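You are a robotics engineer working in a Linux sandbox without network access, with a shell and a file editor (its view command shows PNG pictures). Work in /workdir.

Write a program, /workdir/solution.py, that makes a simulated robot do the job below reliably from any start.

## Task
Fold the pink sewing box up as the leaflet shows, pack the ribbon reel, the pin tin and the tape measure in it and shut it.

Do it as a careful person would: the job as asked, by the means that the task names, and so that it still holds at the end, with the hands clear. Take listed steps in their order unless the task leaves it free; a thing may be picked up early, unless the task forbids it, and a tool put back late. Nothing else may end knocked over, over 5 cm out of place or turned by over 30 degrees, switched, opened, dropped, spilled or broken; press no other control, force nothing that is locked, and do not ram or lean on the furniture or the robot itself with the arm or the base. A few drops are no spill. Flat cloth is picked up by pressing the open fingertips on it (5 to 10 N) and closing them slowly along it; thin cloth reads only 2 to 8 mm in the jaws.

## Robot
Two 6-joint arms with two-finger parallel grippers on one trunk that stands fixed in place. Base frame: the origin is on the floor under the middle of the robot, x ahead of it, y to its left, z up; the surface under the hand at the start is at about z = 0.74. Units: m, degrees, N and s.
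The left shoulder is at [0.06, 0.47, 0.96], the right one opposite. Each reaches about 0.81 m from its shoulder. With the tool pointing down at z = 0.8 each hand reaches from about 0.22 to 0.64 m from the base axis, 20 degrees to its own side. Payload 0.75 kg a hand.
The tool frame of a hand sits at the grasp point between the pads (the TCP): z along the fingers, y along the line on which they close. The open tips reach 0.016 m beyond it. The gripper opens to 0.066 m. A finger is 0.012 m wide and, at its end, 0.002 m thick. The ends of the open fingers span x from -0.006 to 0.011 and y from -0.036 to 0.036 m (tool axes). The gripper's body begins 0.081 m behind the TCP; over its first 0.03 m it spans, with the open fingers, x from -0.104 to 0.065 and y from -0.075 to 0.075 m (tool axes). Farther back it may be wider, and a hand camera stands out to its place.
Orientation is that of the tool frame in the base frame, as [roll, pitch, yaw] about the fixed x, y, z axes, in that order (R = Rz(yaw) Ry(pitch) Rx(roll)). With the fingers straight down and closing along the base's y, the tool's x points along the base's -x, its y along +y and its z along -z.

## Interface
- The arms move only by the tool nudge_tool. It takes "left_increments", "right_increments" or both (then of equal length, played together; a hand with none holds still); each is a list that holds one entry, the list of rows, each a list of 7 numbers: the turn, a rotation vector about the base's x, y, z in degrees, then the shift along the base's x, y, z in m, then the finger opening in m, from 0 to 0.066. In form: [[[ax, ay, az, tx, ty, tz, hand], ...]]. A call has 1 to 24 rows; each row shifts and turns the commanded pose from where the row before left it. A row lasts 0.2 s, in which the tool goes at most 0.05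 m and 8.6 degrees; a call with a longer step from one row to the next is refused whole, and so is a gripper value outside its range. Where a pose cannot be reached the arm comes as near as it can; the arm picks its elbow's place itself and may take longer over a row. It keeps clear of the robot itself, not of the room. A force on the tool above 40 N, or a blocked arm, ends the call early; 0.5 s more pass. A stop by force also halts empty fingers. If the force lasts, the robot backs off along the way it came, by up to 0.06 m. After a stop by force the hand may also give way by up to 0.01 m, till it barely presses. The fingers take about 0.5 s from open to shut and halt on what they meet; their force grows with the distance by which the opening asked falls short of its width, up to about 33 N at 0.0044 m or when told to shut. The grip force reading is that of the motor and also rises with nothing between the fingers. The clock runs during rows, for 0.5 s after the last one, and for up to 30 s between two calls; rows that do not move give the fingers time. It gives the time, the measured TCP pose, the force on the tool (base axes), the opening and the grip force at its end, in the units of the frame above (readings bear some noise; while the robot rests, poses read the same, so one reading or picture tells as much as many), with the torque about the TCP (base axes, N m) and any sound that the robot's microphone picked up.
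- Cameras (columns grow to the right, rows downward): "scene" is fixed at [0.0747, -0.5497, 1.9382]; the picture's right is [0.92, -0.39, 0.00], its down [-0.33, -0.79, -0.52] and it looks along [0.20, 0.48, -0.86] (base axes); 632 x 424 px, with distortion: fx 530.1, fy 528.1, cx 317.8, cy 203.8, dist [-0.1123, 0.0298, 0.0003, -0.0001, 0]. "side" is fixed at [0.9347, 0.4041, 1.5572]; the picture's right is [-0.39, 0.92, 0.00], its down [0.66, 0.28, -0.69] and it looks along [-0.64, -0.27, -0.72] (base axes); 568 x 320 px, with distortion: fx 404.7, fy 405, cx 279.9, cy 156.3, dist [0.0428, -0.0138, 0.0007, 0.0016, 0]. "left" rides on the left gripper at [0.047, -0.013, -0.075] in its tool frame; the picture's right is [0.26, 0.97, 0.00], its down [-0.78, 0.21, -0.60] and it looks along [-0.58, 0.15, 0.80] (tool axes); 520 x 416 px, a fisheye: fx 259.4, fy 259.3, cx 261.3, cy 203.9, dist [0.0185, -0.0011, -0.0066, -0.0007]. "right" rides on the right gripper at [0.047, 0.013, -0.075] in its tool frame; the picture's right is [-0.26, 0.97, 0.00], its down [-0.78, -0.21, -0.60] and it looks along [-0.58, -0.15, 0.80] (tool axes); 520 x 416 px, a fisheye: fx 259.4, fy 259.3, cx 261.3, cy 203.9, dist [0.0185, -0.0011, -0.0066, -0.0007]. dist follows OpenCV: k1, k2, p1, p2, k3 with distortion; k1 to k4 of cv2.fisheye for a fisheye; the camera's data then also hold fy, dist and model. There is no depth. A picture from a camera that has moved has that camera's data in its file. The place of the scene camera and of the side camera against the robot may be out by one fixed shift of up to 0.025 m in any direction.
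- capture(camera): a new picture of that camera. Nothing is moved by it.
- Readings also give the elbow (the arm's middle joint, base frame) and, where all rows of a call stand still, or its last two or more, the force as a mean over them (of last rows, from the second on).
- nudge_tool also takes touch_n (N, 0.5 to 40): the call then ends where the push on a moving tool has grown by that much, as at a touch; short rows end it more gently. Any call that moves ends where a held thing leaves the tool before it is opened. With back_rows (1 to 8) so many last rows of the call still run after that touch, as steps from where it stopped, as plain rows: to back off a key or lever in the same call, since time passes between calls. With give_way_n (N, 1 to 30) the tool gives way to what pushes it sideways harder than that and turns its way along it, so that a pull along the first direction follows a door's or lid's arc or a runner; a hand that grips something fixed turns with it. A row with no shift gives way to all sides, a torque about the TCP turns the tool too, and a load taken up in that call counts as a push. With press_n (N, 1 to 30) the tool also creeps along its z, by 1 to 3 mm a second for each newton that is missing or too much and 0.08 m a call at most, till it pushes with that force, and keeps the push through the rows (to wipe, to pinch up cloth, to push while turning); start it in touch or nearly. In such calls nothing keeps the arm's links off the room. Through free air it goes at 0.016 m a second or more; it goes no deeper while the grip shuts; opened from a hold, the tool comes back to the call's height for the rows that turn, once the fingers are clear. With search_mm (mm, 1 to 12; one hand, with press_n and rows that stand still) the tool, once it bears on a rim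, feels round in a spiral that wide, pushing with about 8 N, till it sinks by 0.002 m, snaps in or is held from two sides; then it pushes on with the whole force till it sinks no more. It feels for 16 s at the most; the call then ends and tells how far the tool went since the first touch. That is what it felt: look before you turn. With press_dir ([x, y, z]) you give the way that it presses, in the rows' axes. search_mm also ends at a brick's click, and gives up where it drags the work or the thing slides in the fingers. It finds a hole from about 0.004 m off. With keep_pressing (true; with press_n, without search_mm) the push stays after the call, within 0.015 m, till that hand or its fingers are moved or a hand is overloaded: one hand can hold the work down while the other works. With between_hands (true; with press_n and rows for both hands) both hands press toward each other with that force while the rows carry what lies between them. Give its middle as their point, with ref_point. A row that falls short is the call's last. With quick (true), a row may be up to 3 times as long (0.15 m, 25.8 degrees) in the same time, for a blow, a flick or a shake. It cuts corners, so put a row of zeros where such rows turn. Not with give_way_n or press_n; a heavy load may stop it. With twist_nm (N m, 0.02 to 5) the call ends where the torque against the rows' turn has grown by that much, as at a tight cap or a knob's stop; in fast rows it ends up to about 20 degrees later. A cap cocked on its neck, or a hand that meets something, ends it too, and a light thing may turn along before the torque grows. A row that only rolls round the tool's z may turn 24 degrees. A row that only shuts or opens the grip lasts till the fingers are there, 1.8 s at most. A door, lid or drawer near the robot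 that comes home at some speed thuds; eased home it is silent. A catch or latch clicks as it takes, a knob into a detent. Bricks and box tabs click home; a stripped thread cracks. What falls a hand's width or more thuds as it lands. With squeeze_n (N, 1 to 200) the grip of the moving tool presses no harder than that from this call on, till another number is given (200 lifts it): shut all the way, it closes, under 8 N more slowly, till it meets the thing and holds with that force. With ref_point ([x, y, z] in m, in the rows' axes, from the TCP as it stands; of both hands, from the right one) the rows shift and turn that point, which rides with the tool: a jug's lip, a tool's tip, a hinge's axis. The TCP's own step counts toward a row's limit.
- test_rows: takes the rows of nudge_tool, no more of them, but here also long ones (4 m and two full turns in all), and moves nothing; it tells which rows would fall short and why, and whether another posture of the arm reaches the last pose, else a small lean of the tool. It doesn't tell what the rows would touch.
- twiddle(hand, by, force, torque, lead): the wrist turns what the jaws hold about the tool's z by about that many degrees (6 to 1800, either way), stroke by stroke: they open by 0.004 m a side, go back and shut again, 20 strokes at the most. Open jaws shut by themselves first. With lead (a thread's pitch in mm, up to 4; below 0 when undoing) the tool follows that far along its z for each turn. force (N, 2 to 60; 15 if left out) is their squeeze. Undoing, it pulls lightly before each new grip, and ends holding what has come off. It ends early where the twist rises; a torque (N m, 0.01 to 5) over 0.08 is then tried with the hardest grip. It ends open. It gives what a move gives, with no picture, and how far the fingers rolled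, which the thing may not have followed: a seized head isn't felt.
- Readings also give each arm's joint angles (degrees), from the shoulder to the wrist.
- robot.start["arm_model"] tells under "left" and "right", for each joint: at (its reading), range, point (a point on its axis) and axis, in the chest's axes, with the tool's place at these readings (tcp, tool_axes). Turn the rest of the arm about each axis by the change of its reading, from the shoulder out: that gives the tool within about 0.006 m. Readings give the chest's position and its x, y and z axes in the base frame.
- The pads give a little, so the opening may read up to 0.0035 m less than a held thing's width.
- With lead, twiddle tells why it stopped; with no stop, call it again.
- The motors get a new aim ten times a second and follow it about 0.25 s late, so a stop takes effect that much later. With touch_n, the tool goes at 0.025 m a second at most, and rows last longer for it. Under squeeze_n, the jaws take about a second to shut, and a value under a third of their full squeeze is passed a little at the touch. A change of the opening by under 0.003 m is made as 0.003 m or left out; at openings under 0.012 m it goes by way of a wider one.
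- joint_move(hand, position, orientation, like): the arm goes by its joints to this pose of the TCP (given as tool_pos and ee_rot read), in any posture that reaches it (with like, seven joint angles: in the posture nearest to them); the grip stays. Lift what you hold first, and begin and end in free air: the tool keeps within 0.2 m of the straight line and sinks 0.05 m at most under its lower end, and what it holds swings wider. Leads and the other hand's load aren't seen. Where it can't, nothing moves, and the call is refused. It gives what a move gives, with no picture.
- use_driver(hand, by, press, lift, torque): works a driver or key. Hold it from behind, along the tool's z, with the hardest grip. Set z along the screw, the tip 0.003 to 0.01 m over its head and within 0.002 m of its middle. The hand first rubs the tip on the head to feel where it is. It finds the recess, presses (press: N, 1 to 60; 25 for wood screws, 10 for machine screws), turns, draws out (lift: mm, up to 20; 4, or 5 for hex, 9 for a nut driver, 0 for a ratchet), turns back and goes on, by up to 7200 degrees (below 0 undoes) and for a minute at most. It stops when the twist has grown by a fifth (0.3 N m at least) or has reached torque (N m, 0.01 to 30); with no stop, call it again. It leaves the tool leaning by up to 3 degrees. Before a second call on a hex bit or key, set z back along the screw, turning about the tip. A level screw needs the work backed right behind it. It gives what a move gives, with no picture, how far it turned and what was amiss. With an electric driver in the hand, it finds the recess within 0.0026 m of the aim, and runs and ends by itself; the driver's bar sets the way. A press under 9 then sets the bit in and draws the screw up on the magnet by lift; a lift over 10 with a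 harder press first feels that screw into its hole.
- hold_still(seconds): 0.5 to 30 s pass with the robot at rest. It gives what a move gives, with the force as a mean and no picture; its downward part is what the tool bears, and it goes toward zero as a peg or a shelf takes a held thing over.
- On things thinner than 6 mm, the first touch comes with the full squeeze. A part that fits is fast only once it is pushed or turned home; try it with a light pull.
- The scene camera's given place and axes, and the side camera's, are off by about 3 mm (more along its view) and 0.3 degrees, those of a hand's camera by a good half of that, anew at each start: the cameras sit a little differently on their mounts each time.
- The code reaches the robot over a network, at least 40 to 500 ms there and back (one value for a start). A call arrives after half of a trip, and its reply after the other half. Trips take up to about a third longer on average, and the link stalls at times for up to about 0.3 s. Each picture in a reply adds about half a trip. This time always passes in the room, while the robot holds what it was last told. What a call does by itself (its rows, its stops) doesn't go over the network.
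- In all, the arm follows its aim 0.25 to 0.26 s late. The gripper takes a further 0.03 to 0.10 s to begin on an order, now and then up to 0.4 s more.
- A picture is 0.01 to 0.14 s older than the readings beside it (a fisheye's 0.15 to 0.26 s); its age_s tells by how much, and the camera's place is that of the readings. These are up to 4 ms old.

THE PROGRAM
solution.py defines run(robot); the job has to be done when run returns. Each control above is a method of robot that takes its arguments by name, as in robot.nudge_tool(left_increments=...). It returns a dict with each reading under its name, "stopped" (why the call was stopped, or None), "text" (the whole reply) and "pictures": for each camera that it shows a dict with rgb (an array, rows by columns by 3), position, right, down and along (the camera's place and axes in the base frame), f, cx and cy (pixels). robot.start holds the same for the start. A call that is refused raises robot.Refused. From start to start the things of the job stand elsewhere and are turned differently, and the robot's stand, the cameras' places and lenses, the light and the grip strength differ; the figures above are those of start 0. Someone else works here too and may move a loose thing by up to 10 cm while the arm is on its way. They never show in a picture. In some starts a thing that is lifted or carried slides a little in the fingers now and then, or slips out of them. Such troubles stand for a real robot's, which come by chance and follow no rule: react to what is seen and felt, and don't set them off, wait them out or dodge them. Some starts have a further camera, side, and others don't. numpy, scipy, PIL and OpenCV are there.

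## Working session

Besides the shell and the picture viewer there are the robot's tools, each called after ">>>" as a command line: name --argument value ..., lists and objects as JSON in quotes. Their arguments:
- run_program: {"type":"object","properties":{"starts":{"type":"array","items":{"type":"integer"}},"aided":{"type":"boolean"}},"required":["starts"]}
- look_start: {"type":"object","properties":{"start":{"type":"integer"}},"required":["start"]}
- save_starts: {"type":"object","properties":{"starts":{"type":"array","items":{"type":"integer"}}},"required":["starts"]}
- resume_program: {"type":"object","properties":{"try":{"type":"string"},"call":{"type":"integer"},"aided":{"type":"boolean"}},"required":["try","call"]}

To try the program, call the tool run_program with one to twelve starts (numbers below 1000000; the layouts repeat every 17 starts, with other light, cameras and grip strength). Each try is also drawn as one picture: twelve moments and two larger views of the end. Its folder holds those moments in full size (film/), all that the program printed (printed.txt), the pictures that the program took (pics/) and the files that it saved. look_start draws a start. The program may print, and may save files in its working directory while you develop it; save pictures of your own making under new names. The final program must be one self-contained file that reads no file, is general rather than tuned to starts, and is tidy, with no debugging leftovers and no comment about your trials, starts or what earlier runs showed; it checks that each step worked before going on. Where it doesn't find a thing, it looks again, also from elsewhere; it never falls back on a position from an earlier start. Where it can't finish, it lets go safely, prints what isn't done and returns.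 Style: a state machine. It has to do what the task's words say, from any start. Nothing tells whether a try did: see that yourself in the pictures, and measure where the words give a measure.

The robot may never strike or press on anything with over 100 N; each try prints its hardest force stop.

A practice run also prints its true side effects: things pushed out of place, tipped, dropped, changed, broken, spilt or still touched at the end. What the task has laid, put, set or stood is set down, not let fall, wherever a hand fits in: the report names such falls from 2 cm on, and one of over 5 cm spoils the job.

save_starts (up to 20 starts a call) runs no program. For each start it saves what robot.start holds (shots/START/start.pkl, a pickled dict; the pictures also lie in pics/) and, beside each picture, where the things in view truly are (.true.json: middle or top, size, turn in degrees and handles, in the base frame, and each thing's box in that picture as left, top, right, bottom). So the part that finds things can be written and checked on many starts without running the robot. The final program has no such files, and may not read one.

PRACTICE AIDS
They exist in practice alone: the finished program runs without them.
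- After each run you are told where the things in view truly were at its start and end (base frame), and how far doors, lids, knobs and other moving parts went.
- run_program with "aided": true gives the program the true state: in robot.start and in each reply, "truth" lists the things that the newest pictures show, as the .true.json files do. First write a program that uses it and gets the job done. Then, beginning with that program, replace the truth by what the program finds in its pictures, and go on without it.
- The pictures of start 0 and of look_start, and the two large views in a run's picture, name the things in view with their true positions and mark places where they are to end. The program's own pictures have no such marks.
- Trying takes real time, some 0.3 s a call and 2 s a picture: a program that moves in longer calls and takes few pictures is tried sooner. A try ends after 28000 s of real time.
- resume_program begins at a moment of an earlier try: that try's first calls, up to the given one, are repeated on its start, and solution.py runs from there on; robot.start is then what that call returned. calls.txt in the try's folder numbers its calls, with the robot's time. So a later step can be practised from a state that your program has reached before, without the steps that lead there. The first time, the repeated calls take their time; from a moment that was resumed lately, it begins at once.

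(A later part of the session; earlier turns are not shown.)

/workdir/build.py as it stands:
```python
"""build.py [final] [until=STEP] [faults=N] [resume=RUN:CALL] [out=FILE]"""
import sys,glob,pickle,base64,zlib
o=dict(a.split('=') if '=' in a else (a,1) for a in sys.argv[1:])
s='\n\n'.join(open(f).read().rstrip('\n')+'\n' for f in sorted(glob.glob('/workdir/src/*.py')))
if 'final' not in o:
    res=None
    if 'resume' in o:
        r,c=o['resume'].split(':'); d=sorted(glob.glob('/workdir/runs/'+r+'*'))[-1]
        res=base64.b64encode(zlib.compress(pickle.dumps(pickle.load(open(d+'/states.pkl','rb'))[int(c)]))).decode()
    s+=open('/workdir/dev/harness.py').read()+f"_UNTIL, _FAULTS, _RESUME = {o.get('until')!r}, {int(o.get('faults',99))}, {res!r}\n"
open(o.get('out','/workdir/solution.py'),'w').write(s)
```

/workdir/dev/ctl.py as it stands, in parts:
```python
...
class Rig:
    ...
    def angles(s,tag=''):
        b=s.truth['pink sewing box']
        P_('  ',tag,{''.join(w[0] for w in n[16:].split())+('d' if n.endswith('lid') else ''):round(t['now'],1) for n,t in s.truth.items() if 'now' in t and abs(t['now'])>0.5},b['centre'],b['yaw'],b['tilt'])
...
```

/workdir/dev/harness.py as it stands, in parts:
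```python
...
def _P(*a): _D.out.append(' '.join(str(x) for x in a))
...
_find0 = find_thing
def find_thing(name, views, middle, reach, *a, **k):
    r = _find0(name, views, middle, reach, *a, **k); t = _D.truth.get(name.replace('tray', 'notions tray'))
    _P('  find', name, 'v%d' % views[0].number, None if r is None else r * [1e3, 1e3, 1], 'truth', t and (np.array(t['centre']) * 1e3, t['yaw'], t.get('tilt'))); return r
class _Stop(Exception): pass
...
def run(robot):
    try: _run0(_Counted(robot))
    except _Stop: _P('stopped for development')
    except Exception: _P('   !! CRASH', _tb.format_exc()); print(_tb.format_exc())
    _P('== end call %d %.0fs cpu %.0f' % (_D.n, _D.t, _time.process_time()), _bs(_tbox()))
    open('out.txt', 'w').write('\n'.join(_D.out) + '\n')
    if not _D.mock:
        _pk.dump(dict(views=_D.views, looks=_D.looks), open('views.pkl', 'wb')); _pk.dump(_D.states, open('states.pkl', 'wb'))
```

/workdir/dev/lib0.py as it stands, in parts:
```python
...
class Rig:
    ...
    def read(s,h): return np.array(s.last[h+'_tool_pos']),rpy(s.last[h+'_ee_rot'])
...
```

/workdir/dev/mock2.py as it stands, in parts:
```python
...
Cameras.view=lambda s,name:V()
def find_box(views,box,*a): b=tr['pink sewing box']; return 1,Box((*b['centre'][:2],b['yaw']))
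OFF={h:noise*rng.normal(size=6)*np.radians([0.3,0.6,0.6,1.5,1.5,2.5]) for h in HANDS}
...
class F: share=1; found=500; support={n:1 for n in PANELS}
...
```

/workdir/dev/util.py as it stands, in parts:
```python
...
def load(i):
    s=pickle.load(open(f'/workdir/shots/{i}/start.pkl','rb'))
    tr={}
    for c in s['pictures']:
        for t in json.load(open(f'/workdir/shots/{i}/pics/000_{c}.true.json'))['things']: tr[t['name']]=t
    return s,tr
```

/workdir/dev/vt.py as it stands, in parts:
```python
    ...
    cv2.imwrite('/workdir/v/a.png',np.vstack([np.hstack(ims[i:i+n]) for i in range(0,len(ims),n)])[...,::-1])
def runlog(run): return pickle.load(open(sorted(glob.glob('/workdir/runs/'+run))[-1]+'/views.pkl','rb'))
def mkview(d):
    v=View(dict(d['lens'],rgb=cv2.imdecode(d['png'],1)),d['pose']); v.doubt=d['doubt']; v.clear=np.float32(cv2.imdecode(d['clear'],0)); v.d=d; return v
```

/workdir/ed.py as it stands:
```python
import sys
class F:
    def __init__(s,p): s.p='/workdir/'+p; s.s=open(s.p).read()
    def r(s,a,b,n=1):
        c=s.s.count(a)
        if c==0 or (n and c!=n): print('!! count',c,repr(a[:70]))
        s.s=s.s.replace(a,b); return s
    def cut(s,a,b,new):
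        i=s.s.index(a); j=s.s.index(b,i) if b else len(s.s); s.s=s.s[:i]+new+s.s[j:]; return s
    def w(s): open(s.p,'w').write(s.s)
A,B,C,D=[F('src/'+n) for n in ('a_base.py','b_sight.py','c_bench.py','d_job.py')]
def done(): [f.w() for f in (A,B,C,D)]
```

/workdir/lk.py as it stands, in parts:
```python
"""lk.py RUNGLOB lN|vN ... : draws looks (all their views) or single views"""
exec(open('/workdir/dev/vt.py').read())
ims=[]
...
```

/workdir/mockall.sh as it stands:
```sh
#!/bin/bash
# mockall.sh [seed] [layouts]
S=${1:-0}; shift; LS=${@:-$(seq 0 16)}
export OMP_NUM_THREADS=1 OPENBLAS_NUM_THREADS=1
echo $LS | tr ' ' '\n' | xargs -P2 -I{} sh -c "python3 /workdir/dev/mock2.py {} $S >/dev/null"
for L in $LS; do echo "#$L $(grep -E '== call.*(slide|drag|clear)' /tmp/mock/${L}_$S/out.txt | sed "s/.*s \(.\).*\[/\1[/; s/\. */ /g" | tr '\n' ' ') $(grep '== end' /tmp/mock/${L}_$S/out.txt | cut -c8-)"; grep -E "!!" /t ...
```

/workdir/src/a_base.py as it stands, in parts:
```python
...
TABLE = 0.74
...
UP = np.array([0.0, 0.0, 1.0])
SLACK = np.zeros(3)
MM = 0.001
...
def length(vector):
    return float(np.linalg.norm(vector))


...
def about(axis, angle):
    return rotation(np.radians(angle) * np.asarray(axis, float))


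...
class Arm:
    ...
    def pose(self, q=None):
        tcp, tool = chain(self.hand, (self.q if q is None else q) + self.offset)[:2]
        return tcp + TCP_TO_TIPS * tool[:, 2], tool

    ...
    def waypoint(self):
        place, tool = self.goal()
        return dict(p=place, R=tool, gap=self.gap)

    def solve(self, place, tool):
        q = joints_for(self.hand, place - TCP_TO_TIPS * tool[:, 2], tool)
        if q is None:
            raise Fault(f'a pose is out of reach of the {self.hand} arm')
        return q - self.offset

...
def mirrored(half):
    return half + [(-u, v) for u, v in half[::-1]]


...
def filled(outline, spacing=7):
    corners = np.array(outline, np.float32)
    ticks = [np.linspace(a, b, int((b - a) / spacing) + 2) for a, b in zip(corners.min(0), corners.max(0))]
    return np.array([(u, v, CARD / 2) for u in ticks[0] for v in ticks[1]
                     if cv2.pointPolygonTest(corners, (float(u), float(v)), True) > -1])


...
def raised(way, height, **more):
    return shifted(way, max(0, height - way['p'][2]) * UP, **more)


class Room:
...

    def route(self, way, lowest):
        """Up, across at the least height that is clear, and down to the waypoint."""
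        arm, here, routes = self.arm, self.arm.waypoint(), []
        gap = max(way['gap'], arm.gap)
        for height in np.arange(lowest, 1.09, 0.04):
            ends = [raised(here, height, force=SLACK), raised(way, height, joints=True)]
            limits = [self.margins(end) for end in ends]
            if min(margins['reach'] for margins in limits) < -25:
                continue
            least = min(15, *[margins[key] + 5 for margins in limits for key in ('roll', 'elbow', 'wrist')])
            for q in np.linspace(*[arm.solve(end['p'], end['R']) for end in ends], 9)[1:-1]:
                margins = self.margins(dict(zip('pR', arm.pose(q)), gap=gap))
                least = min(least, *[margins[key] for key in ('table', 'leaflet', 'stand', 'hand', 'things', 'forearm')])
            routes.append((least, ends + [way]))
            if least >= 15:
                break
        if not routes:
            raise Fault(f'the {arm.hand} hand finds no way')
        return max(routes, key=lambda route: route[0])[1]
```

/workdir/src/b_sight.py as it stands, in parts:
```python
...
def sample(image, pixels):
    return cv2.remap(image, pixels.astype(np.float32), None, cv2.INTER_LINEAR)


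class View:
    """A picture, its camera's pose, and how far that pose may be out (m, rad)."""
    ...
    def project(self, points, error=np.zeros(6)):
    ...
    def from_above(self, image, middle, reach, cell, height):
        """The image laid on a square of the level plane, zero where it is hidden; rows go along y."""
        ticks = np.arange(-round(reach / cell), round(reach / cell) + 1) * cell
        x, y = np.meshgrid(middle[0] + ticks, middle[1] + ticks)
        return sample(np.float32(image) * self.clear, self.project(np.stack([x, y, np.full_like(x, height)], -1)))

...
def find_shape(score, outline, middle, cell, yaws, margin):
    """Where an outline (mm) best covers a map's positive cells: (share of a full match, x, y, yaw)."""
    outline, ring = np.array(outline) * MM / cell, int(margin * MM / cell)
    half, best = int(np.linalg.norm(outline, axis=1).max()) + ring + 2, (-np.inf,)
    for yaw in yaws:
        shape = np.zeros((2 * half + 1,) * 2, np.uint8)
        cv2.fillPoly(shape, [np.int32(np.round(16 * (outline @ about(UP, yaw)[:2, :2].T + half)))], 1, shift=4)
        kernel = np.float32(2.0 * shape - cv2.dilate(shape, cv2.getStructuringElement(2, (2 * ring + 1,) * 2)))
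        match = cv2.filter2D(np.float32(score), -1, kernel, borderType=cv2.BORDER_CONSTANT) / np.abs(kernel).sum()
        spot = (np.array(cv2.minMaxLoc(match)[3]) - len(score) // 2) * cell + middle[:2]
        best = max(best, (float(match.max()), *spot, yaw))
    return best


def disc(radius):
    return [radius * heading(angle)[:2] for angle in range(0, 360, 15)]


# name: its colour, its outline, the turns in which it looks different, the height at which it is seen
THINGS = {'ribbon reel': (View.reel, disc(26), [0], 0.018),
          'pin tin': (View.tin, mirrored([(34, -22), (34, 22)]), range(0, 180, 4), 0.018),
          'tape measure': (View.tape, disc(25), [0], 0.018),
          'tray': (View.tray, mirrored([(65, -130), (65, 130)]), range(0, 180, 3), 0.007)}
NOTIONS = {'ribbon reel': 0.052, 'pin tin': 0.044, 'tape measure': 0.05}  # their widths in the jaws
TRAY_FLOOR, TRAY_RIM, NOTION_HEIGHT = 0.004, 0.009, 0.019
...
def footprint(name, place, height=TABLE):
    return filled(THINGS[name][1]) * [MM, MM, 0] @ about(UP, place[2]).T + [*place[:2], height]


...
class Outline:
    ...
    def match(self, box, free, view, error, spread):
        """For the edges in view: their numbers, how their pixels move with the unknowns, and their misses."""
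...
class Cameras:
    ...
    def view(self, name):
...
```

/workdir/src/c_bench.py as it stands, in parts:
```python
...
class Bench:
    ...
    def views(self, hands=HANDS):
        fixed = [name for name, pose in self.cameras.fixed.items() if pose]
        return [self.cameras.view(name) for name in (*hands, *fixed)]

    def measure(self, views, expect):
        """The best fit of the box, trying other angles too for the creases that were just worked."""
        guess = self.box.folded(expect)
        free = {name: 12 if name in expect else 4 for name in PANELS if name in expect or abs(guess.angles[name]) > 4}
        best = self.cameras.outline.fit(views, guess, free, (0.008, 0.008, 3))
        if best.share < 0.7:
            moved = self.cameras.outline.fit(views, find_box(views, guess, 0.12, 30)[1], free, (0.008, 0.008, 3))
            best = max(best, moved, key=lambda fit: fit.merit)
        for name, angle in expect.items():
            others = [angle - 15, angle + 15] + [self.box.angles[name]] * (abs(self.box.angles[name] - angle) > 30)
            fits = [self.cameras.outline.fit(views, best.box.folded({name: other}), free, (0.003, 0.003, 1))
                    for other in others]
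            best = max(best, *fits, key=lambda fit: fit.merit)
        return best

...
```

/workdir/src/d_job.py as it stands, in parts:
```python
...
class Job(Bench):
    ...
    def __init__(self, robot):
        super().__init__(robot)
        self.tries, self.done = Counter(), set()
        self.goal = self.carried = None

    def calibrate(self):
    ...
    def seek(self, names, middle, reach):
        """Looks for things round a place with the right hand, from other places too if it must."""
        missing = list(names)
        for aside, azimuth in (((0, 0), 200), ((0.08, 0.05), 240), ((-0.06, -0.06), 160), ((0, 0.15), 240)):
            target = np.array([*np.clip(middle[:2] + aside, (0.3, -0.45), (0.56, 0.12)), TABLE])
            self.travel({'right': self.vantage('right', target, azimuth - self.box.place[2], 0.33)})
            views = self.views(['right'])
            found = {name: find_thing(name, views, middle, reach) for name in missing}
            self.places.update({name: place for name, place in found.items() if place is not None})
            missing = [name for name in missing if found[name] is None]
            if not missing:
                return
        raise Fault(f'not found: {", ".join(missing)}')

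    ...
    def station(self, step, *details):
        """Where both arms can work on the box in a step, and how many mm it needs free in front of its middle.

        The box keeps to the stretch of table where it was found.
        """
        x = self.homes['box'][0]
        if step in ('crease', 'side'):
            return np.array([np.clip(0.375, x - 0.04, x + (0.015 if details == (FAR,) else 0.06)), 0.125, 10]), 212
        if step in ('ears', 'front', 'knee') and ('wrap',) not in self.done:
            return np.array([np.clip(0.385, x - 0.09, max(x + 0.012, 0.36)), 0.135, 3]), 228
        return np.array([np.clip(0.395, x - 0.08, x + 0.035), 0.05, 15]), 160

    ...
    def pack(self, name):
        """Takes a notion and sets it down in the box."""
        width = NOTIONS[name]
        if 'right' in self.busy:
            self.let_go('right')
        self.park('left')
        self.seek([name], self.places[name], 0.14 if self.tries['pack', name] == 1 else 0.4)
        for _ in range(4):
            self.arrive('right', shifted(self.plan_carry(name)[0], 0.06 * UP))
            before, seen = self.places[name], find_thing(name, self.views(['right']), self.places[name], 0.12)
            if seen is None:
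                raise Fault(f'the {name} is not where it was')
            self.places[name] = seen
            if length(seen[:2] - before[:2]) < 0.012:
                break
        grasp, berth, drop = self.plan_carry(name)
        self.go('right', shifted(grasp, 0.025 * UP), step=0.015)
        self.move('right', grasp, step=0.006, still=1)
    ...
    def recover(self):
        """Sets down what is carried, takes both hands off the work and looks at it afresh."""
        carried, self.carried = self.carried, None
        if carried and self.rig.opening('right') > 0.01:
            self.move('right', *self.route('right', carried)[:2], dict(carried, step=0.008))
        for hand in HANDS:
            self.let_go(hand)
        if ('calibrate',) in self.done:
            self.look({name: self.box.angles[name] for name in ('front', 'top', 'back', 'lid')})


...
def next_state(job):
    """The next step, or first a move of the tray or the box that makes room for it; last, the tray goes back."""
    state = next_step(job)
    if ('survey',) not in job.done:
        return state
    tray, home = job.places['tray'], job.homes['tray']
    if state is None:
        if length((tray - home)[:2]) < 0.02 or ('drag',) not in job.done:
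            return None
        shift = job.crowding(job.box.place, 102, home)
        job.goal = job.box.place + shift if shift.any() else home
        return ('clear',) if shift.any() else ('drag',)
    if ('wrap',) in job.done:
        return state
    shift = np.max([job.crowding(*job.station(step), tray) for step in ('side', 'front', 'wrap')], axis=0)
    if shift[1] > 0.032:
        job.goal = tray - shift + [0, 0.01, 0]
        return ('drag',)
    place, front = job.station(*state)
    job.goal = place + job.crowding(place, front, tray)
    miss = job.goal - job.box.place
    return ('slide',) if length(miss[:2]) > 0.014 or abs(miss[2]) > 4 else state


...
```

View /workdir/v/a.png

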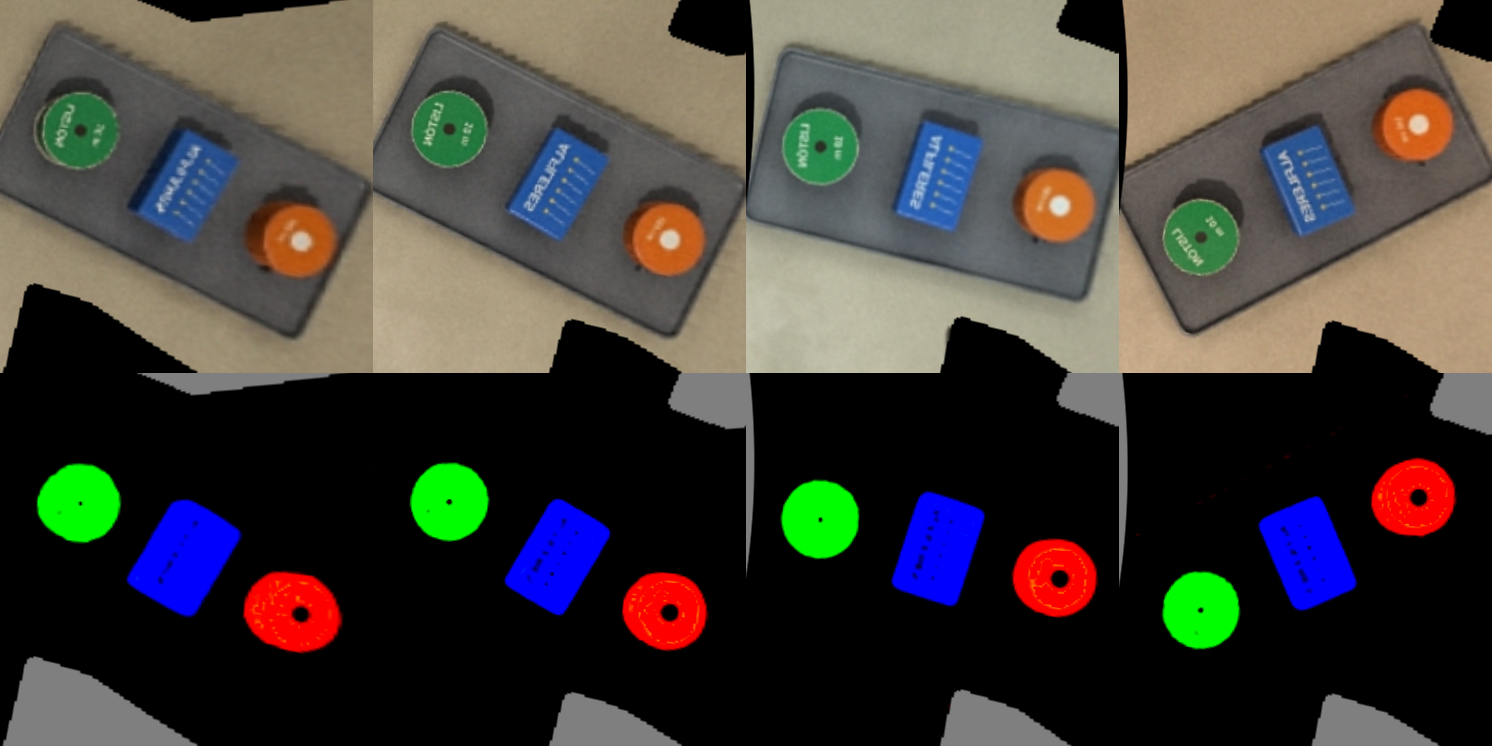

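```bash
cd /workdir && cat > /tmp/e.py <<'EOF'
from ed import *
B.r("""        spot = (np.array(cv2.minMaxLoc(match)[3]) - len(score) // 2) * cell + middle[:2]
        best = max(best, (float(match.max()), *spot, yaw))
""","""        peak = np.array(cv2.minMaxLoc(cv2.GaussianBlur(match, (0, 0), 0.004 / cell))[3])
        best = max(best, (float(match.max()), *(peak - len(score) // 2) * cell + middle[:2], yaw))
""")
B.cut("THINGS = {","NOTIONS =","""THINGS = {'ribbon reel': (View.reel, disc(28), [0], 0.016),
          'pin tin': (View.tin, mirrored([(36, -24), (36, 24)]), range(0, 180, 3), 0.013),
          'tape measure': (View.tape, disc(27), [0], 0.013),
          'tray': (View.tray, mirrored([(65, -130), (65, 130)]), range(0, 180, 3), 0.007)}
""")
B.cut("def find_thing","def find_box",'''def footprint(name, place, height=TABLE, growth=1):
    return growth * filled(THINGS[name][1]) * [MM, MM, 0] @ about(UP, place[2]).T + [*place[:2], height]


def find_thing(name, view, middle, reach):
    """Its (x, y, yaw); None unless the view shows it well and nearly whole."""
    colour, outline, yaws, height = THINGS[name]
    size, image, place = np.linalg.norm(outline, axis=1).max() * MM, colour(view), middle
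    for span, cell in ((reach + size + 0.02, max(0.004, size / 20)), (size + 0.03, max(0.001, size / 60))):
        score = view.from_above(image, place, span, cell, TABLE + height)
        match, *place = find_shape(score, outline, np.array(place), cell, yaws, max(12, 170 * size))
    shown = sample(view.clear, view.project(footprint(name, place, height, 1 + 0.01 / size))[None]).mean()
    return np.array(place) if match > 0.55 and shown > 0.8 else None


''')
C.r("[self.box.angles[name]] * (abs(self.box.angles[name] - angle) > 30)","[self.box.angles[name]] * int(abs(self.box.angles[name] - angle) > 30)")
D.r("""            views = self.views(['right'])
            found = {name: find_thing(name, views, middle, reach) for name in missing}""","""            view = self.cameras.view('right')
            found = {name: find_thing(name, view, middle, reach) for name in missing}""")
D.r("find_thing(name, self.views(['right']),","find_thing(name, self.cameras.view('right'),",2)
D.r("if step in ('ears', 'front', 'knee') and","if step in ('ears', 'square', 'front', 'knee') and")
D.r("        self.goal = self.carried = None\n","        self.goal = self.settled = self.carried = None\n")
D.r("""    return ('slide',) if length(miss[:2]) > 0.014 or abs(miss[2]) > 4 else state
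""","""    leeway = 1.6 if np.array_equal(job.goal, job.settled) else 1
    if length(miss[:2]) > 0.014 * leeway or abs(miss[2]) > 4 * leeway:
        job.settled = None
        return ('slide',)
    job.settled = job.goal
    return state
""")
D.r("        carried, self.carried = self.carried, None\n","        carried, self.carried, self.settled = self.carried, None, None\n")
done()
H=F('dev/harness.py')
H.r("def find_thing(name, views, middle, reach, *a, **k):\n    r = _find0(name, views,","def find_thing(name, view, middle, reach, *a, **k):\n    r = _find0(name, view,").r("_P('  find', name, 'v%d' % views[0].number","_P('  find', name, 'v%d' % view.number").r("print(_tb.format_exc())","print(_tb.format_exc()[-200:])").w()
EOF
python3 /tmp/e.py 2>&1 || (cp /tmp/e.py ./_e.py && python3 _e.py; rm _e.py)
cat > /tmp/t1.py <<'EOF'
exec(open('/workdir/dev/vt.py').read())
for run in sorted(glob.glob('/workdir/runs/039*')):
    L=pickle.load(open(run+'/views.pkl','rb'))
    for i,d in enumerate(L['views']):
        if not d['state'].startswith('survey') and not d['state'].startswith('drag') or d['cam']!='right': continue
        v=mkview(d); o=f"{run[-7:]} v{i}"
        for name in THINGS:
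            t=d['truth'].get(name.replace('tray','notions tray'))
            r=find_thing(name,v,np.array([.43,-.25]),.26)
            o+=' | %s %s'%(name[:4],None if r is None else ((r-[*t['centre'][:2],t['yaw']%180*(len(THINGS[name][2])>1)])*[1e3,1e3,1]).round())
        print(o)
EOF
python3 /tmp/t1.py; grep -n "find_thing" dev/mock2.py
```

```text
_start1 v16 | ribb [ 2. -1.  0.] | pin  [ 2. -1. -1.] | tape [ 4. -2.  0.] | tray [-2. -1.  0.]
_start1 v19 | ribb [-1. -3.  0.] | pin  [ 0. -2. -1.] | tape [ 2. -3.  0.] | tray [ 1. -1.  0.]
start14 v16 | ribb [ 4. -5.  0.] | pin  [ 4. -6.  0.] | tape [  7. -11.   0.] | tray [ 6. -7. -2.]
start14 v19 | ribb [ 5. -7.  0.] | pin  [ 5. -7.  0.] | tape [  7. -10.   0.] | tray [ 6. -7.  1.]
start16 v16 | ribb [-2.  1.  0.] | pin  [-6. -3. -1.] | tape [-2.  4.  0.] | tray [-4. -1.  0.]
start16 v19 | ribb [-2.  1.  0.] | pin  [-2.  1. -1.] | tape [-3.  4.  0.] | tray [-4.  1.  0.]
start16 v22 | ribb [-2.  1.  0.] | pin  [-2.  1. -1.] | tape [-3.  4.  0.] | tray [-4.  1.  0.]
start16 v25 | ribb [-2. -1.  0.] | pin  [-2.  0.  0.] | tape [-3.  3.  0.] | tray [-4.  2.  1.]
_start2 v16 | ribb [ 5. -6.  0.] | pin  [ 4. -5.  1.] | tape [ 3. -3.  0.] | tray [ 1. -5. -1.]
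_start2 v19 | ribb [ 5. -6.  0.] | pin  [ 4. -4.  1.] | tape [ 3. -2.  0.] | tray [ 1. -5. -1.]
_start4 v16 | ribb [4. 2. 0.] | pin  [ 3.  0. -2.] | tape [2. 0. 0.] | tray [ 4.  2. -1.]
_start4 v19 | ribb [5. 3. 0.] | pin  [ 4.  1. -2.] | tape [0. 1. 0.] | tray [ 1. -0. -1.]
_start9 v16 | ribb [ 4. -5.  0.] | pin  [ 4. -5.  0.] | tape [ 0. -6.  0.] | tray [ 3. -4.  1.]
_start9 v19 | ribb [ 2. -3.  0.] | pin  [ 3. -4.  0.] | tape [ 3. -7.  0.] | tray [ 0. -4.  1.]
82:def find_thing(name,views,middle,reach,*a,**k):
```

```bash
cd /workdir && cat > _e.py <<'EOF'
from ed import *
D.r("return np.abs(u).max() < 76 and -58 < v.min() and v.max() < 80 and others.query(points[:, :2])[0].min() > 0.008","return np.abs(u).max() < 78 and -60 < v.min() and v.max() < 82 and others.query(points[:, :2])[0].min() > 0.004")
done()
EOF
python3 _e.py; rm _e.py; git status 2>/dev/null | head -1; grep -c "int(abs(self.box" src/c_bench.py; python3 build.py; time N=3 ./mockall.sh 1 0 3 4 9 14 16
```

```text
1
#0 d[ 443 -209 -49 ] s[375 125 10 ] s[355 125 10 ] s[375 125 10 ] s[360 135 3 ] s[375 60 15 ] d[ 443 -184 -49 ]  call 253 755s cpu 7 (340 191 9.0)
#3 s[422 125 10 ] s[385 135 3 ] s[395 50 15 ]  call 233 711s cpu 5 (462 97 13.0)
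#4 s[375 125 10 ] s[341 125 10 ] s[375 125 10 ] s[360 135 3 ] s[361 50 15 ]  call 244 737s cpu 6 (326 126 20.0)
#9 s[375 125 10 ] s[367 135 3 ] s[390 50 15 ]  call 233 707s cpu 6 (355 49 -3.0)
#14 s[438 130 10 ] s[388 145 3 ] s[398 65 15 ]  call 232 706s cpu 5 (478 197 -1.0)
oose wrap right [47 15 0] 1 things 
oose plan_carry<pack right [-142 28 -10 38 250] 2 things 
#16 d[ 434 -243 -123 ] s[460 125 10 ] s[410 135 3 ] s[420 60 15 ]  call 244 737s cpu 5 (500 267 -9.0)
 WARN arrive<wrap {'box right': 3}
oose plan_carry<pack right [-168 28 -10 38 235] 2 things 
 FAULT shut the right hand finds no way [1652, 932, 878, 868, 475]
real	0m18.594s
user	0m34.626s
sys	0m0.414s
```

```bash
cd /workdir && grep -B14 -A12 "finds no way" /tmp/mock/16_1/out.txt | cut -c1-200 | head -50
```

```text
   choose shut:1637 left [0 42 5] 17 straight cpu 0.0 
   choose shut:1640 right [0 48 10] 38 things cpu 0.0 
  230 693s arrive<shut:1643 |L [6 308 116] e[0 0 0] F[0 0 1] w2.0
  231 696s arrive<shut:1644 |R [6 -93 63] e[0 0 0] F[0 0 1] w2.0
  232 698s shut:1645 |R [6 -93 51] e[0 0 0] F[0 0 1] w2.0
  234 708s shut:1646 |L [6 8 94] e[0 0 0] F[0 0 1] w2.0
   choose tuck<shut:1650 right [5] 10 reach cpu 0.0 
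  235 712s tuck<shut:1650 |R [6 -86 96] e[0 0 0] F[0 0 1] w66.0
  236 716s tuck<shut:1650 |L [6 101 32] e[0 0 0] F[0 0 1] w2.0
  237 719s tuck<shut:1650 |L [6 101 32] e[0 0 0] F[0 0 1] w2.0 |R [6 -66 96] e[0 0 0] F[0 0 1] w30.6
  238 721s tuck<shut:1650 |R [6 -73 60] e[0 0 0] F[0 0 1] w30.6
  240 729s tuck<shut:1650 |L [6 101 32] e[0 0 0] F[0 0 1] w2.0 |R [6 -86 52] e[0 0 0] F[0 0 1] w43.8
  241 730s tuck<shut:1650 |L [6 125 40] e[0 0 0] F[0 0 1] w2.0
  242 732s lift_off<tuck<shut:1650 |R [6 -86 100] e[0 0 0] F[0 0 1] w43.8
   !! FAULT shut the right hand finds no way [1652, 932, 878, 868, 475]
== call 242 732s recover 
  243 735s let_go<recover:1702 |L [3 138 100] e[0 0 0] F[0 0 1] w22.0
  244 737s let_go<recover:1702 |R [3 -84 135] e[0 0 0] F[0 0 1] w63.8
   !! FAULT recover the right hand finds no way [1704, 932, 878, 868, 475]
== call 244 737s recover 
stopped for development
== end call 244 737s cpu 5 (500 267 -9.0)
```

```bash
cd /workdir && cat > _e.py <<'EOF'
from ed import *
A.cut("    def route(self, way, lowest):",None,'''    def lifted(self, way, height):
        """The waypoint raised to the height, or as far as the arm reaches."""
        while height > way['p'][2] and self.margins(raised(way, height))['reach'] < -20:
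            height -= 0.01
        return raised(way, height)

    def route(self, way, lowest):
        """Up, across at the least height that is clear, and down to the waypoint."""
        arm, here, routes = self.arm, self.arm.waypoint(), []
        gap = max(way['gap'], arm.gap)
        for height in np.arange(lowest, 1.09, 0.04):
            ends = [dict(self.lifted(here, height), force=SLACK), dict(self.lifted(way, height), joints=True)]
            least = min(15, *[self.margins(end).get(key, -99) + 5 for end in ends for key in ('roll', 'elbow', 'wrist')])
            for q in np.linspace(*[arm.solve(end['p'], end['R']) for end in ends], 9)[1:-1]:
                margins = self.margins(dict(zip('pR', arm.pose(q)), gap=gap))
                least = min(least, *[margins[key] for key in ('table', 'leaflet', 'stand', 'hand', 'things', 'forearm')])
            routes.append((least, ends + [way]))
            if least >= 15:
                break
        return max(routes, key=lambda route: route[0])[1]
''')
done()
EOF
python3 _e.py; rm _e.py; python3 build.py faults=1; time N=3 ./mockall.sh 1 14 16
```

```text
#14 s[438 130 10 ] s[388 145 3 ] s[398 65 15 ]  call 232 706s cpu 6 (478 197 -1.0)
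oose wrap right [47 15 0] 1 things 
oose plan_carry<pack right [-142 28 -10 38 250] 2 things 
#16 d[ 434 -243 -123 ] s[460 125 10 ] s[410 135 3 ] s[420 60 15 ] c[417 1 129 9  13 6] d[ 434 -118 -123 ]  call 254 766s cpu 6 (500 267 -9.0)
 WARN arrive<wrap {'box right': 3}
oose plan_carry<pack right [-168 28 -10 38 235] 2 things 
 WARN clear {'notion right': -7}
real	0m6.052s
user	0m11.635s
sys	0m0.106s
```

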